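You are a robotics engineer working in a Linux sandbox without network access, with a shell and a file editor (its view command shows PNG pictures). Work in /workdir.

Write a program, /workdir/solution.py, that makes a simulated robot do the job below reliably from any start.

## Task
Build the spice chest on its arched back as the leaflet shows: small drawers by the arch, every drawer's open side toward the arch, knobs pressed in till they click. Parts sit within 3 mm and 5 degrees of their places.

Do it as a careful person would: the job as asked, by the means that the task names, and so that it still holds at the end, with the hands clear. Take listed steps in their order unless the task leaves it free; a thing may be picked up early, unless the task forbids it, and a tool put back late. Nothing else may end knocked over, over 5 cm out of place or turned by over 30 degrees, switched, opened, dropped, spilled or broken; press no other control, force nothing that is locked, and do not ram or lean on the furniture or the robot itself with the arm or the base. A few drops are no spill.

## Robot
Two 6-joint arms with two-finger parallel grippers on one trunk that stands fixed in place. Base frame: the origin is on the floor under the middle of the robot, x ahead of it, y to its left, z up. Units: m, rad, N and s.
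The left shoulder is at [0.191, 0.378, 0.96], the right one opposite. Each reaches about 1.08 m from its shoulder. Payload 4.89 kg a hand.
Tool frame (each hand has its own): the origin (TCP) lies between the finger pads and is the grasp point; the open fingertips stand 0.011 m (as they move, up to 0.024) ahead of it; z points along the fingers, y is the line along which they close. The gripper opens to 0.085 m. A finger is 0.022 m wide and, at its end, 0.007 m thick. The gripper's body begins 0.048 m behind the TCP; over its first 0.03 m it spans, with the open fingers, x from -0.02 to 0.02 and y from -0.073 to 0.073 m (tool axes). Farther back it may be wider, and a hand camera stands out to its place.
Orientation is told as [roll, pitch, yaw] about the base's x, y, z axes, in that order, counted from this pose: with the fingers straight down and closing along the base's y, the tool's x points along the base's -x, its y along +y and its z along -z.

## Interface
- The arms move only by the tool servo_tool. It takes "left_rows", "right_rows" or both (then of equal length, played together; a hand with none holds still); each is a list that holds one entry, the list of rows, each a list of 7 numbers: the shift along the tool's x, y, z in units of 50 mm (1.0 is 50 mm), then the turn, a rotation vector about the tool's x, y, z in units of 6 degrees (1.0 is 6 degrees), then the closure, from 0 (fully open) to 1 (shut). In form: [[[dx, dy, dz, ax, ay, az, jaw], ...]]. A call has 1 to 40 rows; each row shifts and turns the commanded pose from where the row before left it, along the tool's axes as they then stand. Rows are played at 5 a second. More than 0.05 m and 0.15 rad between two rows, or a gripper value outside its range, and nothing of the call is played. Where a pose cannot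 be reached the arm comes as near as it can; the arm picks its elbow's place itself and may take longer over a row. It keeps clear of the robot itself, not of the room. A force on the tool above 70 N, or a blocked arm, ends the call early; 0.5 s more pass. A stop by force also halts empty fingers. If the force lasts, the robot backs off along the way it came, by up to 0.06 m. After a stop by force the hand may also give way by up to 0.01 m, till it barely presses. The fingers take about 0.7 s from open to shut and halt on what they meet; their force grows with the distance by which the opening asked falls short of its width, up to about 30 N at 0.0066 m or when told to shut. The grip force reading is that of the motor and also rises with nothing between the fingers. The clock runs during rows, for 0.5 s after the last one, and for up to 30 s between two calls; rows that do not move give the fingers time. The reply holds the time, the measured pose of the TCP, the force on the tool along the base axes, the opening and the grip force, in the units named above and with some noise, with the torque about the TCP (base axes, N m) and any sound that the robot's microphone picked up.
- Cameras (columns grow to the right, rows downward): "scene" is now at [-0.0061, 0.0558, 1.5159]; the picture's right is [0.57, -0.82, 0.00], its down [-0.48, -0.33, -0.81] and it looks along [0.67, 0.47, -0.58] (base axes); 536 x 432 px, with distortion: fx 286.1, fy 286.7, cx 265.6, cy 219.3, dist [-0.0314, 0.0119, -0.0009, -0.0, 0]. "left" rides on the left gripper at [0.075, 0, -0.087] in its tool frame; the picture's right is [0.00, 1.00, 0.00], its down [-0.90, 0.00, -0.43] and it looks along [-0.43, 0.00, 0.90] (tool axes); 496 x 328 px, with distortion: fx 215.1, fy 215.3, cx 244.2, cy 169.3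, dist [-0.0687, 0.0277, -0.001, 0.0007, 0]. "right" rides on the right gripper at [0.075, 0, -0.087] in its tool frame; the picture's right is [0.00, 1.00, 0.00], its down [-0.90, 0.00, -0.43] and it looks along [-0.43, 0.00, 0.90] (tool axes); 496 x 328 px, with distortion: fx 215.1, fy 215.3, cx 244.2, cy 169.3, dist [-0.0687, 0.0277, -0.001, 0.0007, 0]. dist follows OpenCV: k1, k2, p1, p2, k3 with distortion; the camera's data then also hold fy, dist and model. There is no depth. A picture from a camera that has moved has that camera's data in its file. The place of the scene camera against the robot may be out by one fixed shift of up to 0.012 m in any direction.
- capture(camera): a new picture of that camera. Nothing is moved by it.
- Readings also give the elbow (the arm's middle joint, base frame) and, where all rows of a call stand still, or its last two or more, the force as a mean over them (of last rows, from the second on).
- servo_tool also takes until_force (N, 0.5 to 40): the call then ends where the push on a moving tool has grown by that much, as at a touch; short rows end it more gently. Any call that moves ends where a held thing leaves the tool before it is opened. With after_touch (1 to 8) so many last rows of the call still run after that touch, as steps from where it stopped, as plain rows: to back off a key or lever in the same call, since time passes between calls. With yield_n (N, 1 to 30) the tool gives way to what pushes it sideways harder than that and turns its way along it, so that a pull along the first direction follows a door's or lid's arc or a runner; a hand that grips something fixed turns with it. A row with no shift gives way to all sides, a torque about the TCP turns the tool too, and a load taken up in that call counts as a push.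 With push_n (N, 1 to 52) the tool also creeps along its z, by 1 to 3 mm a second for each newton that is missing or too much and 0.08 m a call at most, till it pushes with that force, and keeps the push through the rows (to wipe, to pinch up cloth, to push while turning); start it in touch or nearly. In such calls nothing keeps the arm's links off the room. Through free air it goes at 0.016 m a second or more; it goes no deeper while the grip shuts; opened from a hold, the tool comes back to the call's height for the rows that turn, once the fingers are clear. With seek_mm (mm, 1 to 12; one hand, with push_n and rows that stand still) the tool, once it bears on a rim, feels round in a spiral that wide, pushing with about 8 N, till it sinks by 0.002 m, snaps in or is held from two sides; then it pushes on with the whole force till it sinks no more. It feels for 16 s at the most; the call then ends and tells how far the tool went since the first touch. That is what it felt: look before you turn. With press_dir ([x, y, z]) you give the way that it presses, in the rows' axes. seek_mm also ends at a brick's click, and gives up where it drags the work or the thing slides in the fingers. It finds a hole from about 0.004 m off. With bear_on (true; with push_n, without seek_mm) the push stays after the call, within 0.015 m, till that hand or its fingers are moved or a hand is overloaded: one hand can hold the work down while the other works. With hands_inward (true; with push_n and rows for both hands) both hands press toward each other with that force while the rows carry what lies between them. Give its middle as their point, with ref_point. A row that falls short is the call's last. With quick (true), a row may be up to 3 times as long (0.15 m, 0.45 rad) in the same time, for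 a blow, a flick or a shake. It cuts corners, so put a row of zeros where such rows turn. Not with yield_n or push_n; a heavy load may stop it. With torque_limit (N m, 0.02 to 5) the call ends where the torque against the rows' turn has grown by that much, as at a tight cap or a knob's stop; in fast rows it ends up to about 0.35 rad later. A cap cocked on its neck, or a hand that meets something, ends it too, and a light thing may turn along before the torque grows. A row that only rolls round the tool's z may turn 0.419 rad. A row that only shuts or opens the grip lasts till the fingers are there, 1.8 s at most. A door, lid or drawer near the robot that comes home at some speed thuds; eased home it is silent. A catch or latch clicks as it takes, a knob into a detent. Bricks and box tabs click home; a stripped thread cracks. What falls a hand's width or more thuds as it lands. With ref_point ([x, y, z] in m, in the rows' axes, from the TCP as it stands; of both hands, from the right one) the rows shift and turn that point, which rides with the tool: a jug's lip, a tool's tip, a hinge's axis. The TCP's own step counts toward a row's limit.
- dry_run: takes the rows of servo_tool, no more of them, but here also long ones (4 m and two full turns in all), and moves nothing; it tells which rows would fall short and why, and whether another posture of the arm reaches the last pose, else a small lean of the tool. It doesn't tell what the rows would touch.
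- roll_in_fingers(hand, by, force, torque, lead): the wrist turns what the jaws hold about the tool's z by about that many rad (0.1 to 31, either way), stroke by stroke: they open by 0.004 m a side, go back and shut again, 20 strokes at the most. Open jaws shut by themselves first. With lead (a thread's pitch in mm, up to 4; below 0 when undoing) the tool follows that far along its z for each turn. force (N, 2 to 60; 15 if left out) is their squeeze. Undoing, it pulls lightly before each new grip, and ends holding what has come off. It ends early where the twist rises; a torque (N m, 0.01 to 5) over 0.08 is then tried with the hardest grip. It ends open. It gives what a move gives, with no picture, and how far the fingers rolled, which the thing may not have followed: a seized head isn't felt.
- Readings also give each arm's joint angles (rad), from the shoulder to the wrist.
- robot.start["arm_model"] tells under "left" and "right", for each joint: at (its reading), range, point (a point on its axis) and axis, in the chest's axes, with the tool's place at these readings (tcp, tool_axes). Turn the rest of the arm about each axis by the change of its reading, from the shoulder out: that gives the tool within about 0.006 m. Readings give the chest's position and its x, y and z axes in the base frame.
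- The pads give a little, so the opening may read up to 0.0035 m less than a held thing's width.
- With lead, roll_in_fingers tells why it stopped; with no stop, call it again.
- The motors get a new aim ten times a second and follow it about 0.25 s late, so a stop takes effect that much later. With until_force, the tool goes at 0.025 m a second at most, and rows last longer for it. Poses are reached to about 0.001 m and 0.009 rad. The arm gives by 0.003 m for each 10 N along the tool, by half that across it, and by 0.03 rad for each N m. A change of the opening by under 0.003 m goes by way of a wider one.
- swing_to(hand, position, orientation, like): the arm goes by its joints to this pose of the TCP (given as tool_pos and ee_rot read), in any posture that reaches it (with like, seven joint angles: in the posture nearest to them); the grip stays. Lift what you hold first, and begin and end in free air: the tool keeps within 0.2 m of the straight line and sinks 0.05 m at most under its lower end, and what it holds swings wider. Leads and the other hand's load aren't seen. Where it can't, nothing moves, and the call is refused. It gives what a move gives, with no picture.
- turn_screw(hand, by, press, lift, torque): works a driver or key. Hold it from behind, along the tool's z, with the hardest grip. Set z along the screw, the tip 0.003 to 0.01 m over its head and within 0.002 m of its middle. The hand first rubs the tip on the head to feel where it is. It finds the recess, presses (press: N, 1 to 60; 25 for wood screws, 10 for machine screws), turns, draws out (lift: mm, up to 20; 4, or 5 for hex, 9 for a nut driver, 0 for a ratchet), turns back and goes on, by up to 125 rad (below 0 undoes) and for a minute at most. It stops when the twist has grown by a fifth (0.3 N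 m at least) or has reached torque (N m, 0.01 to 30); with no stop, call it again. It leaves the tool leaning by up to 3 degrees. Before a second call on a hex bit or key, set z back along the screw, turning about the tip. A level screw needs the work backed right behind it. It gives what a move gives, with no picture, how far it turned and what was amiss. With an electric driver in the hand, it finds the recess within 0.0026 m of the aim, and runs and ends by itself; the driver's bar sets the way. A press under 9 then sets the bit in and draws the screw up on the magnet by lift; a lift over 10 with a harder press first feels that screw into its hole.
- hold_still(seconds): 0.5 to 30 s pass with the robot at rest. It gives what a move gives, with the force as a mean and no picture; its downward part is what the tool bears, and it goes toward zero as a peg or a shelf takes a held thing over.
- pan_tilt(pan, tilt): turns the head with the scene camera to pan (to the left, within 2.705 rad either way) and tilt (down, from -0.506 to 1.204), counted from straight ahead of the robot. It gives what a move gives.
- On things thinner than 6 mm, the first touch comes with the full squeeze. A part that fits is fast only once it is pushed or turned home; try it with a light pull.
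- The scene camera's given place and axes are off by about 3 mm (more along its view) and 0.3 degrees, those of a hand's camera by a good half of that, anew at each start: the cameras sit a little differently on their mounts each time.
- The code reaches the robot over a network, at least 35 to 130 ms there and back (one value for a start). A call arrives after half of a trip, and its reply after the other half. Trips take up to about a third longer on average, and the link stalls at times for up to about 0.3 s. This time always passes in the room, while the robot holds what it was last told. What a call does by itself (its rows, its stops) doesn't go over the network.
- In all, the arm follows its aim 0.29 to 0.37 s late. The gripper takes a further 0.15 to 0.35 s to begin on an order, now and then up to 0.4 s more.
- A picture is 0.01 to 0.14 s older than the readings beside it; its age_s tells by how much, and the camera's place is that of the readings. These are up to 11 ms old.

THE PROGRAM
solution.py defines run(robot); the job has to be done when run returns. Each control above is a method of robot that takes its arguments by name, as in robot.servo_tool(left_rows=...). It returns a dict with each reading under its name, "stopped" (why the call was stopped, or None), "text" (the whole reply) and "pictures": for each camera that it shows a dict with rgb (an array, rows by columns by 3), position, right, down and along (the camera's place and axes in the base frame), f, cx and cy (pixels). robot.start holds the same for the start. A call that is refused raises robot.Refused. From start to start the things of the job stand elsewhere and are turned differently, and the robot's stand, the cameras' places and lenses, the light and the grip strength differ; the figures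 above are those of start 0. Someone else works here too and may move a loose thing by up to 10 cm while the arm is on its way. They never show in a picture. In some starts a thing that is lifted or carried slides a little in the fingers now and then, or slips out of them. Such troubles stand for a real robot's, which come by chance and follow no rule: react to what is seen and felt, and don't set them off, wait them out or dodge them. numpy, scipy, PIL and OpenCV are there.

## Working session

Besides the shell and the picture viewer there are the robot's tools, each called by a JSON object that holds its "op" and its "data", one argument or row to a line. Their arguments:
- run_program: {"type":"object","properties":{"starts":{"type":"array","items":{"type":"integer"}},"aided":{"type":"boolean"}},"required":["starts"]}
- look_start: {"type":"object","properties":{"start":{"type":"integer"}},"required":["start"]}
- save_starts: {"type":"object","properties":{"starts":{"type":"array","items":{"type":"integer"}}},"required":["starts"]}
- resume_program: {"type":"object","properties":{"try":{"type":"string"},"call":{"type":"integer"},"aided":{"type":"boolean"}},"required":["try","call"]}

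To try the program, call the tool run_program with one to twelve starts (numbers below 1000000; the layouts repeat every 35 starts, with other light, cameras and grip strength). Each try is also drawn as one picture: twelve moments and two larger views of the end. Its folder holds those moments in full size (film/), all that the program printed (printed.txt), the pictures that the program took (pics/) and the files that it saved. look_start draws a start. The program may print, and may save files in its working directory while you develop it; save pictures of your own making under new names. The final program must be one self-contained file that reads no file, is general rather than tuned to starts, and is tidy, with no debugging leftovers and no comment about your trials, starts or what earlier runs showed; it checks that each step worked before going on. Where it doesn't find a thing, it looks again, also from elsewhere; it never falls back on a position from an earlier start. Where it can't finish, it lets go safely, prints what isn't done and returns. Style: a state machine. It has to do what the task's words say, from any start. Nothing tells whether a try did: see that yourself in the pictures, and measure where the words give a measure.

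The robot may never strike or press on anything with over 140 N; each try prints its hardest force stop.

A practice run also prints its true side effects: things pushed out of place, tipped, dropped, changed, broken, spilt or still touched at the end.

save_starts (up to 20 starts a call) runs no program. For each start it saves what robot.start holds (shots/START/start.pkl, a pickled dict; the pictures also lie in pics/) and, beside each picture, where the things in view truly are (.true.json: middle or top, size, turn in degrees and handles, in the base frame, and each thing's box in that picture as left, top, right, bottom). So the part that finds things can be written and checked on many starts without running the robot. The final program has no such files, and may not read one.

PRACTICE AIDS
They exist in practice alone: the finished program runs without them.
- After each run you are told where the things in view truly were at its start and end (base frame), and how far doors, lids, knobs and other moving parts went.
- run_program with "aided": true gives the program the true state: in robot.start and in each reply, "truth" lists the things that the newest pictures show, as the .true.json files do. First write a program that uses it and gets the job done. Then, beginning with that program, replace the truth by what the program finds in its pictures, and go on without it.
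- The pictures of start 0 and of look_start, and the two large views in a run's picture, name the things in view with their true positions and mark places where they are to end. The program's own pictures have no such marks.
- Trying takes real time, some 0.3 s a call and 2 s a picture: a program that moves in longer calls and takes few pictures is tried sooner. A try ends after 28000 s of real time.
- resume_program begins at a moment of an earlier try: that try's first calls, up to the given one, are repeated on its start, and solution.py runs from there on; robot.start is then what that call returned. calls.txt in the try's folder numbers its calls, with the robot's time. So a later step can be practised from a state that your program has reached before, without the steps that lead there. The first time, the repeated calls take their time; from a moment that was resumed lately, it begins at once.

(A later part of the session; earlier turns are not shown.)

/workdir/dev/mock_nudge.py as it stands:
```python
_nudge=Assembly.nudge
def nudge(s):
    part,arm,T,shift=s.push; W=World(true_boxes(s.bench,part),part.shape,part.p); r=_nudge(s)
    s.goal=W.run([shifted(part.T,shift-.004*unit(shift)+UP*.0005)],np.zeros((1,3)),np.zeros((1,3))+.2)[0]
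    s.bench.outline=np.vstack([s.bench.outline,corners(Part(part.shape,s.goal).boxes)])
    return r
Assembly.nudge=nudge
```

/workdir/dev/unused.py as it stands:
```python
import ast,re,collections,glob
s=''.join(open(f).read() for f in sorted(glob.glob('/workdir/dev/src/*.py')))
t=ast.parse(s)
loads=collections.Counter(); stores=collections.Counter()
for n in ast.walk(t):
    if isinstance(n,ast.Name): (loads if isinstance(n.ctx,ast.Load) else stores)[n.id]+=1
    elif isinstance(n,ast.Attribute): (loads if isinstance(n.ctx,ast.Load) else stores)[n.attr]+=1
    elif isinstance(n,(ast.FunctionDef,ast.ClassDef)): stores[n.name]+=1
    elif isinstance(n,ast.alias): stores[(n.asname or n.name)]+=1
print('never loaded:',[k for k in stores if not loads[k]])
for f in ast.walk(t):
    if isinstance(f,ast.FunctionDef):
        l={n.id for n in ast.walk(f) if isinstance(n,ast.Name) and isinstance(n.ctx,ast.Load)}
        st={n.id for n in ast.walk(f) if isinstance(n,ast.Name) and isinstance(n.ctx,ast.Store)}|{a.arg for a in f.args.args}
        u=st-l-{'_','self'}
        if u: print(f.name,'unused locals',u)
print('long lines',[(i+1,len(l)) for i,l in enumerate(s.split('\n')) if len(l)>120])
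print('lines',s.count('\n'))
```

```bash
cd /workdir && sed -n 1,330p dev/src/90_job.py
```

```text
# --------------------------------------------------------------------------------------
# The job, as a state machine: each state is a method that returns the next state.
# --------------------------------------------------------------------------------------

USUAL_TABLE_HEIGHT = 0.74
# Where to look, from the middle of the kit, and for what first.
SURVEY = {(-0.03, 0.25): BOARDS, (-0.12, 0.25): BOARDS, (0.07, 0.25): BOARDS,
          (-0.05, -0.2): DRAWERS, (-0.05, -0.4): DRAWERS,
          (0.12, -0.2): (KNOB,), (0.12, -0.38): (KNOB,), (0, 0): (BACK,), (0.13, -0.05): (), (0, -0.56): (),
          (-0.13, -0.05): (), (0, 0.42): ()}
PROBES = np.array([(0, 0), (0, 0.8), (0, -0.8), (0.9, 0), (-0.9, 0), (1, 1.5), (-1, -1.5), (-1, 1.5), (1, -1.5)]) * MM
TROUBLES_PER_GRIP, TROUBLES_PER_PART, TROUBLES_IN_ALL = 3, 14, 50


class Assembly:
    def __init__(self, robot):
        self.rig = Rig(robot)
        self.bench = Bench(self.rig)
        self.done = {}  # the part that was put in each place
        self.seated = set()  # those that were seen, heard or felt to be all the way down
        self.lost = []  # parts to be looked for, where they last were
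        self.grip = None  # the grip that is to be taken next
        self.held = None  # the grip that is in force
        self.push = None  # the push that is to free a part
        self.goal = None  # where the held part goes next
        self.seat = None  # the pose that it is to have in the chest's frame
        self.origin = None  # where it was taken from
        self.spots = []  # where else it may be put down
        self.within_reach = self.in_doubt = self.given_up = False
        self.troubles, self.troubles_with_grip = Counter(), 0

    @property
    def place(self):
        return next((place for place in LEAFLET if place not in self.done), None)

    @property
    def proud(self):
        """The first place whose part is not known to be down."""
        return next((place for place, part in self.done.items() if part not in self.seated), None)

    @property
    def askew(self):
        """By how much to look from another side than at the last attempt."""
        return (0, 0.4, -0.4)[self.troubles[self.place] % 3]

    def run(self):
        state = self.locate
        while state:
            try:
                state = state()
            except (Trouble, self.rig.robot.Refused) as trouble:
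                print(f"{state.__name__}: {trouble}")
                state = self.after_trouble(state)
        self.report()

    def after_trouble(self, state):
        """The state that follows a step that did not work out."""
        if state == self.withdraw:
            return None
        if self.given_up:
            return self.withdraw
        self.count_trouble()
        return self.recover if len(self.bench.outline) else self.locate

    def count_trouble(self):
        self.troubles[self.place] += 1
        self.troubles_with_grip += 1
        if self.troubles[self.place] > TROUBLES_PER_PART or sum(self.troubles.values()) > TROUBLES_IN_ALL:
            self.given_up = True

    def report(self):
        left = Counter(place.shape.name for place in LEAFLET if self.done.get(place) not in self.seated)
        if left:
            print("Not done: " + ", ".join(f"{count} x {name}" for name, count in left.items()))
        else:
            print("Not done: the last check of the chest." if self.in_doubt else "The spice chest is built.")

    # ---- Looking round ---------------------------------------------------------------

    def locate(self):
        """Finds the kit with the head's camera, then the back and the table's height."""
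        bench, attempt = self.bench, sum(self.troubles.values())
        if attempt:
            self.rig.readings = self.rig.robot.pan_tilt(pan=(0, 0.7, -0.7)[(attempt - 1) % 3], tilt=0.7)
        scene = self.rig.view()
        plane = Plane((0, 0), 1.1, USUAL_TABLE_HEIGHT + 0.02, 0.005)
        uv, weight = plane.seen(scene)
        cherry = cv2.GaussianBlur(sample(scene.maps["cherry"], uv) * (weight > 0), (0, 0), 30)
        if cherry.max() < 0.04:
            raise Trouble("the kit is not in sight")
        centre = plane.points.reshape(-1, 3)[cherry.argmax()].astype(float)
        bench.frame = flat_pose(*centre[:2], USUAL_TABLE_HEIGHT, heading(centre))
        bench.unseen = [(bench.frame, np.array([0.25, 1.0, 0.1]))]
        views = [scene]
        for arm, aside in zip(self.rig.arms, (0.0, -0.16)):
            target = apply(bench.frame, (0, aside, 0))
            views += bench.look(arm, target, 0.42, [arm.bearing(target)], 0.95, arm.other.boxes())
        for height in (0, -0.02, 0.02, -0.04, 0.04, -0.06, 0.06):
            bench.frame = at_height(bench.frame, USUAL_TABLE_HEIGHT + height)
            for T in match_outline(BACK, views, centre, 0.33, bench.z + BACK_THICKNESS, 2, []):
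                back = Part(BACK, T)
                fit({back: on_bench(lift=0.01)}, views[1:], reaches=(8, 5, 3, 1.5), calibrate=self.rig.arms)
                if support(back, views[1:]).share > 0.7:
                    bench.add(back)
                    return self.calibrate
                for arm in self.rig.arms:
                    arm.mount = np.eye(4)
        raise Trouble("the back is not in sight")

    def calibrate(self):
        """Looks at the back from many sides, to learn how the cameras sit on the hands."""
        bench, back = self.bench, self.bench.back
        views = []
        for arm in self.rig.arms:
            bearing = arm.bearing(back.p)
            nearer = back.p - direction(bearing) * max(0, norm(back.p - arm.base) - 0.83)
            for target, azimuth, elevation in ((nearer, -1.5, 1.3), (back.p, -0.7, 0.7), (back.p, 0.7, 0.7),
                                               (nearer, 1.5, 1.3)):
                views += bench.look(arm, target, 0.28, [bearing + azimuth + self.askew], elevation)
            bench.park(arm)
        if fit_cameras(self.rig, back, views).share < (FOUND if self.troubles else CLEAN):
            self.bench = Bench(self.rig)
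            raise Trouble("the views of the back do not agree")
        for arm in self.rig.arms:
            arm.cast = colour_cast([view for view in views if view.arm is arm], back)
        frame = flat_pose(*back.p[:2], back.p[2] - BACK_THICKNESS, heading(back.p))
        bench.frame = frame @ pose(X * local(frame, bench.frame[:3, 3])[0])
        return self.survey

    def survey(self):
        """Looks over the table, one stretch after another, till the parts needed now are found."""
        bench, views = self.bench, []
        needed = {BACK, self.place.shape, *(part.shape for part in self.lost)}
        if bench.unseen:
            needed.update(BOARDS + DRAWERS)
        points = {**{tuple(local(bench.frame, part.p)[:2]): (part.shape,) for part in self.lost}, **SURVEY}
        last_seen = local(bench.frame, self.lost[0].p)[:2] if self.lost else None
        while points and needed & set(bench.missing):
            if self.lost:
                point = min(points, key=lambda point: norm(point - last_seen))
            else:
                point = max(points, key=lambda point: bool(needed & set(bench.missing) & set(points[point])))
            del points[point]
            target = apply(bench.frame, (*point, 0.04))
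            fresh = bench.look_round(target, 0.3 if bench.unseen else 0.25, self.askew)
            if fresh:
                views += fresh
                self.lost += review(bench, fresh)
                identify(bench, views, target, 0.22)
            if not bench.rack:
                self.note_rack()
        bench.unseen = []
        if not bench.back or not bench.loose(self.place.shape):
            raise Trouble(f"the {(self.place.shape if bench.back else BACK).name} is not to be found")
        self.lost = []
        return self.choose

    def note_rack(self):
        """The rack lies under the boards, and square to the table."""
        bench = self.bench
        boards = bench.loose(*BOARDS)
        if len(boards) < 6:
            return
        across = np.median([part.T[:3, 1] * np.sign(part.T[:3, 1] @ bench.frame[:3, 0]) for part in boards], 0)
        middle = np.median([part.p for part in boards], 0)
        frame = flat_pose(*middle[:2], bench.z, heading(across))
        depths = local(frame, [part.p for part in boards])[:, 0]
        frame = frame @ pose(X * (depths.min() + depths.max()) / 2)
        bench.rack = [(frame, np.array([max(0.14, np.ptp(depths) / 2 + 0.025), 0.08, RACK_HEIGHT]))]
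        bench.outline = np.vstack([bench.outline, corners(bench.rack)])
        bench.frame = frame @ pose(Y * local(frame, bench.frame[:3, 3])[1])

    def forget(self, part):
        """Takes a part off the bench, to be looked for anew."""
        part.ride(None)
        self.bench.parts.remove(part)
        self.lost.append(part)
        if part.shape is BACK:
            self.within_reach = False

    # ---- Deciding what comes next ----------------------------------------------------

    def choose(self):
        """Sees to what is most pressing; the leaflet's next step comes last."""
        bench = self.bench
        if (self.in_doubt or self.proud) and not self.given_up:
            return self.inspect if self.in_doubt else self.press
        if self.held:
            return self.dispatch
        if self.place is None or self.given_up:
            return self.withdraw
        if self.lost or bench.unseen or not bench.back or not bench.loose(self.place.shape):
            return self.survey
        return self.select if self.within_reach else self.make_room

    def select(self):
        """Picks out the next part and a grip: one to build with, else one to hand it over or lay it anew."""
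        bench, place = self.bench, self.place
        parts = sorted(bench.loose(place.shape), key=lambda part: local(bench.frame, part.p)[0])
        chest = bench.back.boxes + boxes_of(bench.built)
        parts = [part for part in parts if clearance(part.boxes, chest) < 3 * MM] or parts
        spots = functools.lru_cache(maxsize=None)(lambda part: free_spots(bench, part))
        plans = ((building_holds, lambda grip: goal_in_chest(bench, grip, place)),
                 (any_holds, lambda grip: handover(bench, grip, place)),
                 (any_holds, lambda grip: goal_on_table(bench, grip, spots(grip.part))),
                 (any_holds, lambda grip: handover(bench, grip, place, and_back=True)))
        for (holds, onward), part in itertools.product(plans, parts):
            for grip in grips(bench, part, holds(part.shape), self.troubles[place]):
                if onward(grip) is not None:
                    self.grip, self.spots = grip, spots(part)
                    return self.pick
        for from_above, part in itertools.product((False, True), sorted(parts, key=lambda part: abs(part.T[2, 2]))):
            for self.push in pushes(bench, part, from_above):
                return self.nudge
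        self.forget(parts[0])
        raise Trouble(f"there is no way to grip the {place.shape.name}")

    def dispatch(self):
        """Sends the held part to its place if this grip allows it, else to the other hand or to the table."""
        bench, grip, place = self.bench, self.held, self.place
        wanted = self.within_reach and place.shape is grip.part.shape and not self.given_up
        spots = self.spots + [[self.origin]]
        if self.troubles_with_grip >= TROUBLES_PER_GRIP:
            spots = [[self.origin]] + self.spots
        elif wanted:
            goal = goal_in_chest(bench, grip, place)
            if goal is not None:
                self.seat = inv(bench.back.T) @ goal
                return self.carry
            passing = handover(bench, grip, place)
            if not passing and goal_on_table(bench, grip, self.spots) is None:
                passing = handover(bench, grip, place, and_back=True)
            if passing:
                self.goal, self.grip = passing
                return self.hand_over
        self.goal = goal_on_table(bench, grip, spots)
        if self.goal is None:
            self.troubles_with_grip = 0
            raise Trouble(f"there is no room to put the {grip.part.shape.name} down")
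        return self.set_down

    def make_room(self):
        """Clears the way along which the back is to be drawn within reach."""
        bench, back = self.bench, self.bench.back
        self.goal, way, in_the_way = work_place(bench)
        for part in in_the_way:
            self.spots = free_spots(bench, part, way)
            for self.grip in grips(bench, part, any_holds(part.shape)):
                if goal_on_table(bench, self.grip, self.spots) is not None:
                    return self.pick
        if in_the_way:
            self.forget(in_the_way[0])
            raise Trouble(f"the {in_the_way[0].shape.name} is in the way and cannot be put aside")
        if norm(self.goal[:3, 3] - back.p) < 0.01:
            self.within_reach = True
            return self.choose
        depth = DOWEL_HEIGHT - 3 * MM
        holds = [hold for x in (-DOWEL_X, DOWEL_X) for hold in holds_about(
            np.array([x, 0, DOWEL_HEIGHT - depth / 2]), -UP, Y, 2 * DOWEL_Y + 6 * MM, depth, (0, 0.12, 0.24))]
        for self.grip in grips(bench, back, holds):
            if usable(bench, self.grip, self.goal):
                return self.draw_near
        self.forget(back)
        raise Trouble("the back is out of reach")

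    def draw_near(self):
        """Slides the back over the table by two of its dowels."""
        back, arm, _ = self.grip
        self.grasp()
        stopped = arm.move(at_height(self.goal @ inv(back.offset), arm.T[2, 3]), step=0.012)
        self.let_go()
        if stopped:
            self.forget(back)
            raise Trouble("the back did not come along")
        return self.choose

    # ---- Taking and leaving a part ---------------------------------------------------

    def grasp(self):
        """Takes a last look at the part and closes the hand on it."""
        part, arm, hold = self.grip
        views = self.bench.look_round(part.p, 0.2, self.askew) if is_lying_knob(part.shape, part.T) else []
        arm.set_jaw(max(opening(hold), 0.05))
        self.bench.go(arm, arm.within_reach(backed_off(part.T @ hold.T, hold.depth + STAND_OFF)), rest=1)
        try:
            self.last_look(views)
            self.close_in()
        except Trouble:
            if not part.carrier:
                self.forget(part)
            raise
        part.ride(arm)
        closing = part.offset[:3, :3] @ hold.T[:3, 1]
        part.offset = turned_about(part.offset, np.zeros(3), swing(closing, Y))
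        part.offset[1, 3] = inv(hold.T)[1, 3]
        self.held, self.troubles_with_grip = Grip(part, arm, hold._replace(width=arm.width)), 0

    def last_look(self, views):
        bench, (part, arm, _) = self.bench, self.grip
        moved = False
        if part.carrier:
            seen = fit_in_hand(bench, part, self.rig.views())
        else:
            before, view, blockers = part.T, self.rig.view(arm), bench.others(part) + bench.rack
            part.T = best_fit(part, [before], on_bench(4 * MM, 0.5 * MM), views + [view], blockers)[1]
            seen = support(part, [view], blockers)
            moved = norm(part.p - before[:3, 3]) > 0.012 or norm(rotvec(inv(before) @ part.T)) > 0.3
        if moved or (seen.share < LOST + 0.1 and seen.count > 20):
            raise Trouble(f"the {part.shape.name} is no longer where it was")

    def close_in(self):
        part, arm, hold = self.grip
        tool = part.T @ hold.T
        arm.set_jaw(opening(hold))
        arm.move(backed_off(tool, hold.depth + 8 * MM), step=0.015)
        if arm.move(tool, step=0.005, until_force=8) and norm(arm.T[:3, 3] - tool[:3, 3]) > 2 * MM:
            raise Trouble(f"the fingers met something on their way to the {part.shape.name}")
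        arm.settle(tool, within=1.1 * MM, tries=2)
        arm.grip(0)
        if abs(arm.width + 0.5 * MM - hold.width) > hold.play + 0.5 * MM:
            raise Trouble(f"the fingers did not close on the {part.shape.name}")

    @property
    def slipped(self):
        return self.held.arm.width < 0.6 * self.held.hold.width

    def check_grip(self):
        if self.slipped:
            raise Trouble(f"the {self.held.part.shape.name} slipped from the fingers")
```

```bash
cd /workdir && sed -n 330,610p dev/src/90_job.py
```

```text
    def let_go(self):
        grip, self.held = self.held, None
        grip.part.ride(None)
        self.back_away(grip.arm, grip.hold.depth + 8 * MM)

    def back_away(self, arm, by):
        """Opens the fingers a little and draws the hand back, and upward too if the other one is clear."""
        arm.grip(min(OPEN, arm.width + 0.7 * SLACK))
        clear = arm.within_reach(backed_off(arm.T, by), 0.003)
        above = arm.within_reach(shifted(clear, UP * 0.025))
        if clearance(arm.boxes(above), self.bench.body(arm.other, arm.other.T)) < 5 * MM:
            above = arm.within_reach(backed_off(clear, 0.025))
        arm.move(clear, above, step=0.012)

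    def pick(self):
        part, arm, _ = self.grip
        self.grasp()
        self.origin = part.T
        arm.move(shifted(arm.T, UP * 0.025), step=0.008)
        self.check_grip()
        return self.dispatch

    def hand_over(self):
        """Holds the part up for the other hand, which takes it in a better grip."""
        part, giver, hold = self.held
        self.count_trouble()
        self.bench.go(giver, self.goal @ inv(part.offset), rest=1)
        self.check_grip()
        self.grasp()
        self.back_away(giver, hold.depth + 0.02)
        self.check_grip()
        self.bench.park(giver)
        return self.dispatch

    def set_down(self):
        """Leaves the held part on its spot, and looks how it came to lie."""
        part, arm, _ = self.held
        self.bench.go(arm, shifted(self.goal @ inv(part.offset), UP * 0.025))
        self.check_grip()
        arm.move(shifted(self.goal @ inv(part.offset), -UP * 4 * MM), step=0.002, until_force=3)
        self.let_go()
        self.forget(part)
        self.count_trouble()
        return self.choose

    def nudge(self):
        """Slides a part that leaves the fingers no room to where it does, and looks how it came to lie."""
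        part, arm, start, shift = self.push
        arm.grip(0)
        self.bench.go(arm, shifted(start, UP * 0.03))
        self.forget(part)
        if arm.move(start, step=MM, until_force=3) and arm.T[2, 3] > start[2, 3] + 8 * MM:
            raise Trouble(f"the fingers met something on their way to the {part.shape.name}")
        arm.move(shifted(arm.T, shift), step=0.004, until_force=10)
        free = shifted(arm.T, 3 * MM * (UP - unit(shift)))
        arm.move(free, shifted(free, UP * 0.03), step=0.01)
        self.count_trouble()
        return self.choose

    # ---- Building a part in ----------------------------------------------------------

    @property
    def home(self):
        """Where the held part belongs now; a knob goes where its drawer's hole was seen."""
        T = self.bench.back.T @ self.seat
        return shifted(T, (self.drawer_below.p - T[:3, 3]) * (1, 1, 0)) if self.drawer_below else T

    @property
    def drawer_below(self):
        return self.done[LEAFLET[LEAFLET.index(self.place) - len(DRAWER_PLACES)]] if self.place.shape is KNOB else None

    @property
    def height(self):
        return self.held.part.p[2] - self.home[2, 3]

    def tool_at(self, height, aside=(0, 0)):
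        """The tool's pose that has the held part this high over its place."""
        return self.home @ pose((*aside, height)) @ inv(self.held.part.offset)

    def lower_to(self, height, step, force):
        """Lowers the held part till it is this high or bears with this force. Tells why it stopped, or None."""
        arm = self.held.arm
        stopped = arm.move(shifted(arm.T, UP * (height - self.height)), step=step, until_force=force)
        self.check_grip()
        return stopped

    def carry(self):
        """Brings the part down over its place, without penning the other hand in."""
        arm, goal = self.held.arm, self.tool_at(self.place.entry + 0.016)
        if clearance(arm.boxes(goal), arm.other.boxes()) < 3 * ROOM:
            self.bench.park(arm.other)
        if self.bench.attain(arm, arm.within_reach(shifted(goal, UP * SAG), 0.006)):
            arm.move(goal, step=0.005, until_force=4)
        else:
            self.bench.go(arm, goal)
        self.check_grip()
        self.rig.heard = ""
        return self.align

    def align(self):
        """Looks at the part and its place from two sides, and makes sure that it is the right way round."""
        bench, (part, arm, _) = self.bench, self.held
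        facing = heading(arm.T[:3, 1] if part.shape is KNOB else self.home[:3, 1])
        askew = 0.6 if part.shape is KNOB else 0.5 * (part.shape is SMALL and abs(part.offset[1, 0]) > 0.5)
        azimuths = [facing + side + sign * (askew + self.askew) for side in (0, np.pi) for sign in (1, -1)]
        sight = dict(arm=arm.other, target=part.p - UP * (part.shape.half[2] - 5 * MM),
                     distance=0.17 + 0.5 * part.shape.half[0], elevation=0.35 if part.shape is KNOB else 0.55,
                     avoid=arm.boxes(self.tool_at(0), OPEN))
        views = bench.look(azimuths=azimuths, **sight)
        if not views:
            raise Trouble("the other hand finds no view of the place")
        vantage = arm.other.T
        views += bench.look(azimuths=heading((vantage @ CAMERA)[:3, 2]) + np.array([1.3, -1.3]), **sight)
        bench.attain(arm.other, vantage, rest=1)
        views.append(self.rig.view(arm))
        self.measure(views)
        if orient(part, views, bench.others(part)):
            return self.recover
        if part.certainty < CERTAIN:
            raise Trouble(f"it is not clear which way round the {part.shape.name} is")
        return self.enter

    def measure(self, views):
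        """Sees how the held part sits in the fingers, and where the chest lies."""
        bench, (part, arm, _) = self.bench, self.held
        self.check_grip()
        if fit_chest(bench, views, reaches=(6, 3, 1.5)).share < LOST + 0.1:
            self.in_doubt = True
            raise Trouble("the chest is not as it was")
        if fit_in_hand(bench, part, views).share < LOST:
            raise Trouble(f"the {part.shape.name} is not to be seen in the fingers")
        loose = {self.drawer_below: on_bench(0.4 * MM, 0.1 * MM, 0.001)} if self.drawer_below else {}
        fit_chest(bench, views, {part: in_hand(arm), **loose}, (2, 1.5))

    def enter(self):
        """Feels for the opening with a light touch, a little aside each time that it meets a rim."""
        (part, arm, _), entry = self.held, self.place.entry
        feet = part.shape.half * [(-1, 0, -1), (1, 0, -1)]
        for aside in PROBES:
            poised = self.tool_at(entry + 3 * MM, aside)
            too_low = (apply(poised @ part.offset, feet) - apply(part.T, feet))[:, 2].max(initial=0)
            arm.move(shifted(arm.T, UP * too_low), poised, step=0.006)
            arm.settle(poised, apply(part.offset, feet))
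            self.lower_to(entry - 8 * MM, MM, self.place.touch)
            sunk = max(0, entry - self.height)
            if sunk > 5 * MM and part.shape.half[0] > 0.05:
                self.measure(self.rig.views())  # one end may rest on a rim while the other swings down
            off = local(self.home, apply(part.T, feet)) - feet
            if sunk > 5 * MM and np.ptp(off[:, 2]) < 6 * MM and norm(off[:, :2]).max() < 5 * MM:
                return self.slide_home
            arm.move(shifted(arm.T, UP * (2 * sunk + 4 * MM)), step=0.002, rest=1)
            if part.shape is not KNOB:
                self.measure(self.rig.views())
        self.in_doubt = True
        raise Trouble(f"the {part.shape.name} does not find its way in")

    def slide_home(self):
        """Slides the part down as far as it goes with a light push, and lets go of it."""
        part, _, hold = self.held
        last = release_height(part.shape, part.offset, hold.width)
        for more in (1, 2.5, 2.5):
            self.lower_to(last or -2 * MM, 2 * MM, self.place.touch + more)
            if self.height < last + 5 * MM:
                break
        if not last and self.height < 6 * MM:
            self.lower_to(-5 * MM, MM, 15 if part.shape is KNOB else 7)
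        self.in_doubt = abs(self.height - last) > 4 * MM
        self.let_go()
        self.note_built(part)
        return self.check

    def note_built(self, part):
        part.ride(self.bench.back)
        self.done[self.place] = part

    def check(self):
        """Sees whether the part sits in its place; a knob has to have clicked as well."""
        bench, (place, part) = self.bench, list(self.done.items())[-1]
        views = self.rig.views()
        fit_chest(bench, views, {part: on_bench(MM)})
        high = stands_proud(bench, part, place, views)
        fast = part.shape is not KNOB or any(sound in self.rig.heard for sound in ("snap", "click"))
        if fast and high is not None and high < SEATED and not self.in_doubt:
            self.seated.add(part)
        self.in_doubt = part not in self.seated or self.place is None
        return self.choose

    def inspect(self):
        """Looks the whole chest over for parts that are not home."""
        bench, before = self.bench, self.bench.back.p
        views = bench.look_round(before + UP * (DEPTH + 0.01), 0.25, self.askew)
        if not views or find_chest(bench, views).share < LOST:
            raise Trouble("the chest is not to be seen")
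        if not self.done and norm(bench.back.p - before) > 0.02:
            self.within_reach = False
        for place, part in list(self.done.items()):
            high = stands_proud(bench, part, place, views)
            if high is None:
                del self.done[place]
                self.forget(part)
                self.count_trouble()
            elif high > RISEN:
                self.seated.discard(part)
        self.in_doubt = False
        return self.choose

    def press(self):
        """Pushes a part down with the closed fingertips, at its higher end, and feels how far it goes."""
        bench, place, part = self.bench, self.proud, self.done[self.proud]
        along = np.sign(part.T[2, 0]) * max(0, part.shape.half[0] - 0.028)
        point = apply(part.T, (along, 0, part.shape.half[2]))
        arm = bench.free_arm(point)
        over = fingertips_over(bench, arm, point)
        self.in_doubt = True
        if over is None:
            raise Trouble(f"the {part.shape.name} cannot be reached to press it")
        arm.grip(0)
        bench.go(arm, over)
        seen = part.offset[2, 3] - place.z
        stopped = arm.move(shifted(over, -UP * (seen + 0.03)), step=0.002, until_force=25 if part.shape is KNOB else 12)
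        felt = local(bench.back.T, corners(arm.boxes()))[:, 2].min() - part.shape.half[2] - place.z
        arm.move(over, step=0.01)
        self.back_away(arm, 0.01)
        if not stopped or felt > (SEATED if seen > SEATED else 2 * SEATED):
            raise Trouble(f"the {part.shape.name} does not go all the way down")
        self.seated.add(part)
        self.count_trouble()
        self.in_doubt = seen > RISEN
        part.offset = at_height(part.offset, place.z)
        return self.choose

    # ---- Troubles and the end --------------------------------------------------------

    def recover(self):
        """Gets the hands clear, and takes stock of what they still hold."""
        bench = self.bench
        if self.held and self.slipped:
            part, self.held = self.held.part, None
            place = self.place
            if part.shape is place.shape and norm(local(bench.back.T, part.p)[:2] - (place.x, place.y)) < 0.01:
                self.note_built(part)
                self.in_doubt = True
            else:
                self.forget(part)
        for arm in self.rig.arms:
            close = clearance(arm.boxes(), bench.obstacles(arm) + boxes_of(self.lost)) < ROOM
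            if close and not bench.carried_by(arm):
                self.back_away(arm, 0.03)
        if self.held:
            part, arm, hold = self.held
            self.held = Grip(part, arm, hold._replace(T=inv(part.offset)))
            lifted = [arm.within_reach(shifted(arm.T, UP * lift), 0.003) for lift in np.arange(0, 0.1, 0.01)]
            arm.move(max(lifted, key=lambda T: clearance(bench.body(arm, T), bench.obstacles(arm), ROOM)), step=0.003)
            if not bench.park(arm.other) and bench.park(arm):
                bench.park(arm.other)
        return self.choose

    def withdraw(self):
        """Leaves what is still held on whatever lies below it, and takes the hands clear."""
        if self.held:
            arm = self.held.arm
            arm.move(at_height(arm.T, self.bench.z), step=0.004, until_force=4)
            self.let_go()
        for arm in 2 * self.rig.arms:
            self.bench.park(arm)
        return None


def run(robot):
    cv2.setNumThreads(1)
    Assembly(robot).run()
```

```bash
cd /workdir && cat dev/final.sh && (time python3 dev/whole.py 0 runs/025* 2>&1 | tail -20) 
```

```text
#!/bin/sh
cd /workdir && cat dev/src/*.py > solution.py && python3 -c "import solution"
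025_start35 0 ok [0. 0.] ['set_down', 'set_down'] 11s
025_start41 0 ok [0. 0.] [] 8s
025_start43 0 ok [-45.  15.] ['draw_near'] 9s
025_start44 0 ok [-90.   0.] ['set_down', 'draw_near'] 9s
025_start46 0 ok [-75. -15.] ['draw_near'] 10s
025_start49 0 ok [-30. -15.] ['draw_near', 'set_down', 'set_down'] 15s
025_start51 0 ok [-90.   0.] ['draw_near'] 11s
025_start53 0 ok [-45.   0.] ['draw_near'] 8s
025_start56 0 ok [0. 0.] [] 10s
025_start57 0 ok [-60.   0.] ['draw_near'] 10s
025_start58 0 ok [-75.   0.] ['draw_near'] 12s
025_start59 0 ok [-45. -15.] ['draw_near'] 11s
real	1m7.131s
user	1m45.003s
sys	0m0.251s
```

```bash
cd /workdir && cat dev/src/30_arms.py dev/src/60_bench.py
```

```text
# --------------------------------------------------------------------------------------
# The arms: kinematics, the room that they take up, and motion.
# --------------------------------------------------------------------------------------

OPEN = 0.085
FINGERS_DOWN = np.diag([-1.0, 1.0, -1.0])
CAMERA_ALONG = unit([-0.4297, 0, 0.903])
CAMERA = pose((0.075, 0, -0.087), np.column_stack([Y, cross(CAMERA_ALONG, Y), CAMERA_ALONG]))
CLEAR_SIGHT = unit([-0.24, 0, 0.97])  # tool axes: the middle of what the fingers leave free
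LINKS = 6  # the last of an arm's boxes, which stand for its links
ROW_SHIFT, ROW_TURN = 0.05, np.radians(6)


def fingertip(width):
    """How far the fingertips stand ahead of the TCP at this opening."""
    return min(0.024, np.sqrt(0.0572 ** 2 - (width / 2 - 0.005) ** 2) - 0.0321)


@functools.lru_cache(maxsize=None)
def hand_boxes(width):
    """The gripper, its camera and the wrist, in the tool frame."""
    tip, gap = fingertip(width), width / 2
    boxes = [bar((0, 0, -0.062), (0, 0, -0.1), 0.036, 0.045),
             bar((0, 0, -0.1), (0, 0, -0.2), 0.04, 0.04),
             (CAMERA @ pose((0, 0, -0.014)), np.array([0.03, 0.018, 0.014]))]
    elbow = 0.056 + 0.25 * gap, -0.055 - 0.55 * gap
    links = [((gap + 0.0038, tip), (gap + 0.0038, tip - 0.038), 0.011, 0.0038),
             ((gap + 0.009, tip - 0.016), (gap + 0.016, tip - 0.05), 0.0135, 0.005),
             ((gap + 0.015, tip - 0.036), (gap + 0.015, tip - 0.058), 0.018, 0.015),
             ((gap + 0.008, tip - 0.045), (0.013, -0.083), 0.0195, 0.007),
             ((gap + 0.024, tip - 0.048), elbow, 0.0135, 0.009),
             (elbow, (0.03, -0.092), 0.0135, 0.009)]
    for side in (-1, 1):
        for a, b, half_x, half_y in links:
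            boxes.append(bar((0, side * a[0], a[1]), (0, side * b[0], b[1]), half_x, half_y))
    return boxes


class Arm:
    """One arm with its hand; its link lengths come from the robot's own arm model."""

    def __init__(self, rig, name):
        self.rig, self.name = rig, name
        self.jaw = 0.0
        self.mount = np.eye(4)  # correction of the hand camera's given place
        self.cast = np.zeros(3)  # that camera's colour cast, as logarithms
        model = rig.readings["arm_model"][name]
        point, axis, tcp = (np.array(model[key]) for key in ("point", "axis", "tcp"))
        across = axis[1]
        self.base = point[0] + rig.readings["chest position"]
        self.upper = norm(np.cross(point[3] - point[1], across))
        self.fore = norm(np.cross(point[4] - point[3], across))
        self.wrist = abs((tcp - point[5]) @ axis[5])
        self.tool = abs((tcp - point[5]) @ axis[6])
        self.offset = (point[5] - point[0]) @ across

    def read(self, what):
        return self.rig.readings[f"{self.name}_{what}"]

    @property
    def T(self):
        R = Rotation.from_euler("xyz", self.read("ee_rot")).as_matrix()
        return pose(self.read("tool_pos"), R @ FINGERS_DOWN)

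    @property
    def width(self):
        return self.read("gripper_width")

    @property
    def other(self):
        return self.rig.right if self is self.rig.left else self.rig.left

    def bearing(self, point):
        return heading(np.asarray(point) - self.base)

    def wrist_frame(self, p, z):
        """The wrist's centre, the normal of the arm's plane and the last link but one."""
        centre = p - self.tool * z
        d = centre - self.base
        azimuth = heading(d) - np.arcsin(np.clip(self.offset / np.hypot(d[0], d[1]), -1, 1))
        across = direction(azimuth + np.pi / 2)
        return centre, across, unit(cross(z, across))

    def posture(self, T):
        """Spare reach (m), the last joint's angle, and nearness to the wrist's singularity."""
        z = T[:3, 2]
        centre, across, link = self.wrist_frame(T[:3, 3], z)
        stretch = norm(centre - self.wrist * link - self.offset * across - self.base)
        spin = np.arctan2(cross(link, T[:3, 0]) @ z, -link @ T[:3, 0])
        return self.upper + self.fore - stretch, spin, abs(z @ across)

    def reaches(self, T, spare=0.008, askew=0.8):
        left, spin, singular = self.posture(T)
        radius = norm((T[:3, 3] - self.tool * T[:3, 2] - self.base)[:2])
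        return spare <= left < 0.54 and radius > 0.28 and abs(spin) < 2.93 and singular < askew

    def within_reach(self, T, spare=0.012):
        """The pose, drawn toward the shoulder as far as it must be."""
        return shifted(T, -1.2 * max(0, spare - self.posture(T)[0]) * direction(self.bearing(T[:3, 3])))

    def boxes(self, T=None, width=None):
        """The hand and the arm's links in the base frame."""
        T = self.T if T is None else T
        width = self.width if width is None else width
        z = T[:3, 2]
        centre, across, link = self.wrist_frame(T[:3, 3], z)
        knuckle = centre - self.wrist * link
        inward = self.offset * across
        span = knuckle - inward - self.base
        d = norm(span)
        along = (d * d + self.upper ** 2 - self.fore ** 2) / (2 * d)
        rise = np.sqrt(max(self.upper ** 2 - along ** 2, 0))
        elbow = self.base + unit(span) * along + cross(unit(span), across) * rise
        return moved_boxes(T, hand_boxes(round(width, 3))) + [
            bar(centre + 0.06 * z, centre - 0.06 * z, 0.042, 0.042, link),
            bar(centre, knuckle - 0.06 * link, 0.042, 0.042, across),
            bar(knuckle, knuckle - 1.4 * inward, 0.042, 0.042, UP),
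            bar(knuckle - inward, elbow, 0.045, 0.045, across),
            bar(elbow - 0.4 * inward, elbow + 1.5 * inward, 0.062, 0.062, UP),
            bar(elbow + inward, self.base + inward, 0.058, 0.058, across)]

    def line(self, A, B, step):
        """Poses from A to B, at most one row apart; the last joint stays within its range."""
        spin_a, spin_b = self.posture(A)[1], self.posture(B)[1]
        tilt = swing(A[:3, 2], B[:3, 2])

        def between(t):
            p, z = A[:3, 3] * (1 - t) + B[:3, 3] * t, turn(tilt * t) @ A[:3, 2]
            x = turn(-z * (spin_a * (1 - t) + spin_b * t)) @ -self.wrist_frame(p, z)[2]
            return pose(p, axes(z, cross(z, x)))

        count = max(1, int(np.ceil(norm(B[:3, 3] - A[:3, 3]) / step)))
        while True:
            poses = [between(i / count) for i in range(count + 1)]
            worst = max(norm(rotvec(inv(a) @ b)) for a, b in zip(poses, poses[1:]))
            if worst <= 0.14 or count > 400:
                return poses[1:]
            count = max(count + 1, int(count * worst / 0.14))

    def path(self, goals, step=0.045):
        poses = [self.T]
        for goal in goals:
            poses += self.line(poses[-1], goal, step)
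        return poses

    def rows(self, goals, step=0.045):
        poses = self.path(goals, step)
        steps = [inv(a) @ b for a, b in zip(poses, poses[1:])]
        return [[*(D[:3, 3] / ROW_SHIFT).tolist(), *(rotvec(D) / ROW_TURN).tolist(), self.jaw]
                for D in steps]

    def still(self, count):
        return [[0.0] * 6 + [self.jaw]] * count

    def move(self, *goals, step=0.045, rest=0, **options):
        """Goes through the goals in straight lines. Tells why it was stopped, or None."""
        return self.rig.play({self: self.rows(goals, step) + self.still(rest)}, **options)

    def settle(self, goal, points=((0, 0, 0),), within=0.7 * MM, tries=4):
        """Corrects the pose till these points of the tool frame are over their places."""
        for _ in range(tries):
            error = apply(goal, points) - apply(self.T, points)
            if norm(error * (1, 1, 0.5)).max() < within:
                break
            self.move(goal)

    def set_jaw(self, width):
        self.jaw = float(np.clip(1 - width / OPEN, 0, 1))

    def grip(self, width):
        self.set_jaw(width)
        self.rig.play({self: self.still(2)})

    def looking(self, target, distance, azimuth, elevation):
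        """The tool pose whose camera sees the target along this azimuth, downward by elevation."""
        pitch = elevation - np.arctan2(CLEAR_SIGHT[2], -CLEAR_SIGHT[0])
        R = turn(UP * azimuth) @ turn(Y * pitch) @ FINGERS_DOWN
        return pose(target - R @ (distance * CLEAR_SIGHT + CAMERA[:3, 3]), R)


class Rig:
    """The robot: both arms, the cameras and the newest readings."""

    def __init__(self, robot):
        self.robot, self.readings = robot, robot.start
        self.heard = ""
        self.left, self.right = Arm(self, "left"), Arm(self, "right")
        self.arms = (self.left, self.right)

    def play(self, rows, **options):
        """Plays the rows of one or both arms. Tells why it was stopped, or None."""
        count = max(map(len, rows.values()))
        rows = {arm: own + arm.still(count - len(own)) for arm, own in rows.items()}
        for first in range(0, count, 40):
            call = {f"{arm.name}_rows": [own[first:first + 40]] for arm, own in rows.items()}
            self.readings = self.robot.servo_tool(**call, **options)
            self.heard += str(self.readings.get("heard", ""))
            if self.readings["stopped"]:
                break
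        return self.readings["stopped"]

    def views(self):
        return [self.view(arm) for arm in self.arms]

    def view(self, arm=None):
        """A new picture from this arm's hand camera, or from the scene camera."""
        camera = arm.name if arm else "scene"
        picture = self.robot.capture(camera=camera)["pictures"][camera]
        return View(picture, arm, self.left.boxes() + self.right.boxes())


# --------------------------------------------------------------------------------------
# The bench: what is known of the things on it, and moving the arms among them.
# --------------------------------------------------------------------------------------

ROOM = 12 * MM  # kept free around a travelling hand and its load
SAG = 25 * MM  # by which a load that slides in the fingers may come to hang lower


class Trouble(Exception):
    """A step did not work out."""


class Bench:
    def __init__(self, rig):
        self.rig = rig
        self.frame = np.eye(4)  # on the table top amid the kit, with x away from the robot
        self.parts = []  # all that was found, be it loose, in a hand or built in
        self.rack = []  # its box, once it is known
        self.outline = np.zeros((0, 3))  # points that are known to lie over the table
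        self.unseen = []  # boxes over what has not been looked at yet

    @property
    def back(self):
        return next((part for part in self.parts if part.shape is BACK), None)

    @property
    def z(self):
        return self.frame[2, 3]

    @property
    def missing(self):
        return KIT - Counter(part.shape for part in self.parts)

    @property
    def built(self):
        return self.carried_by(self.back) if self.back else []

    def loose(self, *shapes):
        return [part for part in self.carried_by(None) if part.shape in shapes]

    def carried_by(self, carrier):
        return [part for part in self.parts if part.carrier is carrier]

    def others(self, *parts):
        return boxes_of(self.parts, *parts)

    def add(self, part):
        self.parts.append(part)
        self.outline = np.vstack([self.outline, corners(part.boxes[:1])])

    @property
    def extent(self):
        """The least and the greatest x and y, in the bench's frame, at which things were seen."""
        points = local(self.frame, np.vstack([self.outline, self.frame[:3, 3]]))[:, :2]
        return points.min(0), points.max(0)

    def on_table(self, points, margin):
        (low, high), points = self.extent, local(self.frame, points)[:, :2]
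        return (points > low + margin).all() and (points < high - margin).all()

    def surroundings(self):
        """The table, the rack, and fences behind and beside the kit, where other things stand."""
        high = self.extent[1]
        fences = [(pose((0.1, 0, -0.05)), np.array([0.33, 1.2, 0.05])),
                  (pose((high[0] + 0.185, 0, 0)), np.array([0.1, 1.2, 0.3])),
                  (pose((0, max(high[1], 0.35) + 0.35, 0)), np.array([1, 0.1, 1]))]
        return moved_boxes(self.frame, fences) + self.rack + self.unseen

    def obstacles(self, arm, but=()):
        return self.surroundings() + self.others(*self.carried_by(arm), *but)

    def body(self, arm, T):
        """The arm and its load with the tool at T; an empty hand is as open as it was told to be."""
        load = [Part(part.shape, T @ part.offset) for part in self.carried_by(arm)]
        return arm.boxes(T, arm.width if load else OPEN * (1 - arm.jaw)) + boxes_of(load)

    def route(self, arm, goal, room):
        """Waypoints to the goal that keep this far from everything, as soon as the ends allow; or None."""
        if clearance(self.body(arm, goal), arm.other.boxes()) < ROOM:
            return None
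        start, obstacles = arm.T, self.obstacles(arm) + arm.other.boxes()
        ends = [(T[:3, 3], clearance(self.body(arm, T), obstacles) - MM) for T in (start, goal)]

        def free(T):
            needed = min(room, *(gap + 0.3 * max(0, norm(T[:3, 3] - p) - 0.06) for p, gap in ends))
            return arm.reaches(T, 0, 0.88) and clearance(self.body(arm, T), obstacles) > needed

        def clear(A, B):
            return all(map(free, arm.line(A, B, 0.025)))

        def around(T):
            inward, away = -direction(arm.bearing(T[:3, 3])), direction(heading((T - arm.other.T)[:3, 3]))
            top = max(start[2, 3], goal[2, 3]) - T[2, 3]
            shifts = [UP * (top + lift) + inward * by
                      for lift, by in ((0, 0), (0.04, 0), (0, 0.1), (0.1, 0), (0.1, 0.15), (0.2, 0), (0.25, 0.2))]
            shifts += [0.1 * away, 0.12 * (away + inward), 0.1 * (away + UP), -0.1 * T[:3, 2]]
            return [T] + [arm.within_reach(shifted(T, shift)) for shift in shifts]

        if clear(start, goal):
            return [goal]
        ways = itertools.product([T for T in around(start) if clear(start, T)],
                                 [T for T in around(goal) if clear(T, goal)], [goal])
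        ways = sorted(ways, key=lambda way: norm(np.diff([T[:3, 3] for T in (start, *way)], axis=0)).sum())
        return next((way for way in ways if clear(*way[:2])), None)

    def follow(self, arm, goal, rest=0):
        """Takes the hand to the goal if there is a free way, and tells whether there was."""
        load = self.carried_by(arm)
        route = (load and self.route(arm, goal, ROOM + SAG)) or self.route(arm, goal, ROOM)
        if route:
            stopped = arm.move(*route, step=0.03 if load else 0.045, rest=rest)
            if stopped or norm(arm.T[:3, 3] - goal[:3, 3]) > 0.015:
                raise Trouble(f"the {arm.name} arm {stopped or 'fell short of its goal'}")
        return bool(route)

    def attain(self, arm, goal, rest=0):
        """Like `follow`, but empty hands draw back first if they have to."""
        if self.follow(arm, goal, rest):
            return True
        for hand in (arm.other, arm, arm.other):
            if not self.carried_by(hand) and self.park(hand) and self.follow(arm, goal, rest):
                return True
        return False

    def go(self, arm, goal, rest=0):
        if not self.attain(arm, goal, rest):
            raise Trouble(f"there is no free way for the {arm.name} arm")

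    def park(self, arm):
        """Takes the hand to its own side, if it can; one with a load stays over the table."""
        point = apply(self.frame, (-0.05, 0.3 if arm is self.rig.left else -0.42, 0.2))
        goal = pose(point, turn(UP * arm.bearing(point)) @ FINGERS_DOWN)
        if not self.carried_by(arm):
            goal = at_height(pose(arm.base - 0.45 * goal[:3, 0], goal[:3, :3]), self.z + 0.3)
        return norm(goal[:3, 3] - arm.T[:3, 3]) < 0.02 or self.follow(arm, arm.within_reach(goal))

    def vantages(self, arm, target, distance, azimuths, elevation, avoid=()):
        """Free poses that have the target in view, first those that are most like the one asked for."""
        avoid = list(avoid) + (arm.other.boxes() if self.carried_by(arm.other) else [])
        obstacles = self.obstacles(arm) + avoid
        blockers = [(T, half) for T, half in self.others() + avoid if (np.abs(local(T, target)) > half).any()]
        changes = itertools.product(np.arange(-8, 9) * 0.25, (0, -0.15, 0.15, -0.35, 0.35, -0.6), (1, 1.3, 1.7))
        for aside, steeper, farther in sorted(changes, key=lambda c: abs(c[0]) + 2 * abs(c[1]) + 1.5 * c[2]):
            for azimuth in azimuths:
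                T = arm.looking(target, distance * farther, azimuth + aside, elevation + steeper)
                if (arm.reaches(T, 0.015) and not hidden((T @ CAMERA)[:3, 3], [target], blockers)[0]
                        and clearance(arm.boxes(T, OPEN), obstacles) > 1.5 * ROOM):
                    yield T

    def look(self, arm, *sight, **more):
        """Takes an open hand's camera to a vantage. Gives its view in a list, which may be empty."""
        for T in itertools.islice(self.vantages(arm, *sight, **more), 0, 16, 5):
            arm.set_jaw(OPEN)
            if self.attain(arm, T, rest=1):
                return [self.rig.view(arm)]
        return []

    def look_round(self, target, distance, askew):
        """Views of the target from three sides."""
        arm, views = self.free_arm(target), []
        if norm((arm.other.T[:3, 3] - target)[:2]) < 0.2:
            self.park(arm.other)
        for azimuth, elevation in ((-0.7, 0.9), (0, 1.25), (0.7, 0.9)):
            views += self.look(arm, target, distance, [arm.bearing(target) + azimuth + askew], elevation)
        return views

    def nearest_arm(self, point):
        return min(self.rig.arms, key=lambda arm: norm(arm.base - point))

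    def free_arm(self, point):
        arm = self.nearest_arm(point)
        return arm.other if self.carried_by(arm) else arm
```

```bash
cd /workdir && (timeout 500 python3 dev/ev_drops.py $(cat dev/bad.txt) 2>&1 | tail -8); sh dev/final.sh && python3 dev/unused.py; awk 'length>120' solution.py | wc -l; wc solution.py
```

```text
1 hand_over hand_over set_down
1 nudge !select:there is no way to grip the shelf
1 nudge nudge hand_over
1 !select:there is no way to grip the side
1 hand_over nudge hand_over hand_over
1 nudge hand_over hand_over
!select:there is no way to g => 41_03:0 43_03:0 43_04:0 44_03:0 49_06:4 56_05:5 57_00:1 57_05:2 57_05:5
secs [ 4.13  6.56 12.46]
never loaded: ['_']
match_silhouette unused locals {'score'}
edges_from unused locals {'eye'}
consider unused locals {'seen', 'best'}
long lines []
lines 2336
0
  2336  14471 113682 solution.py
```

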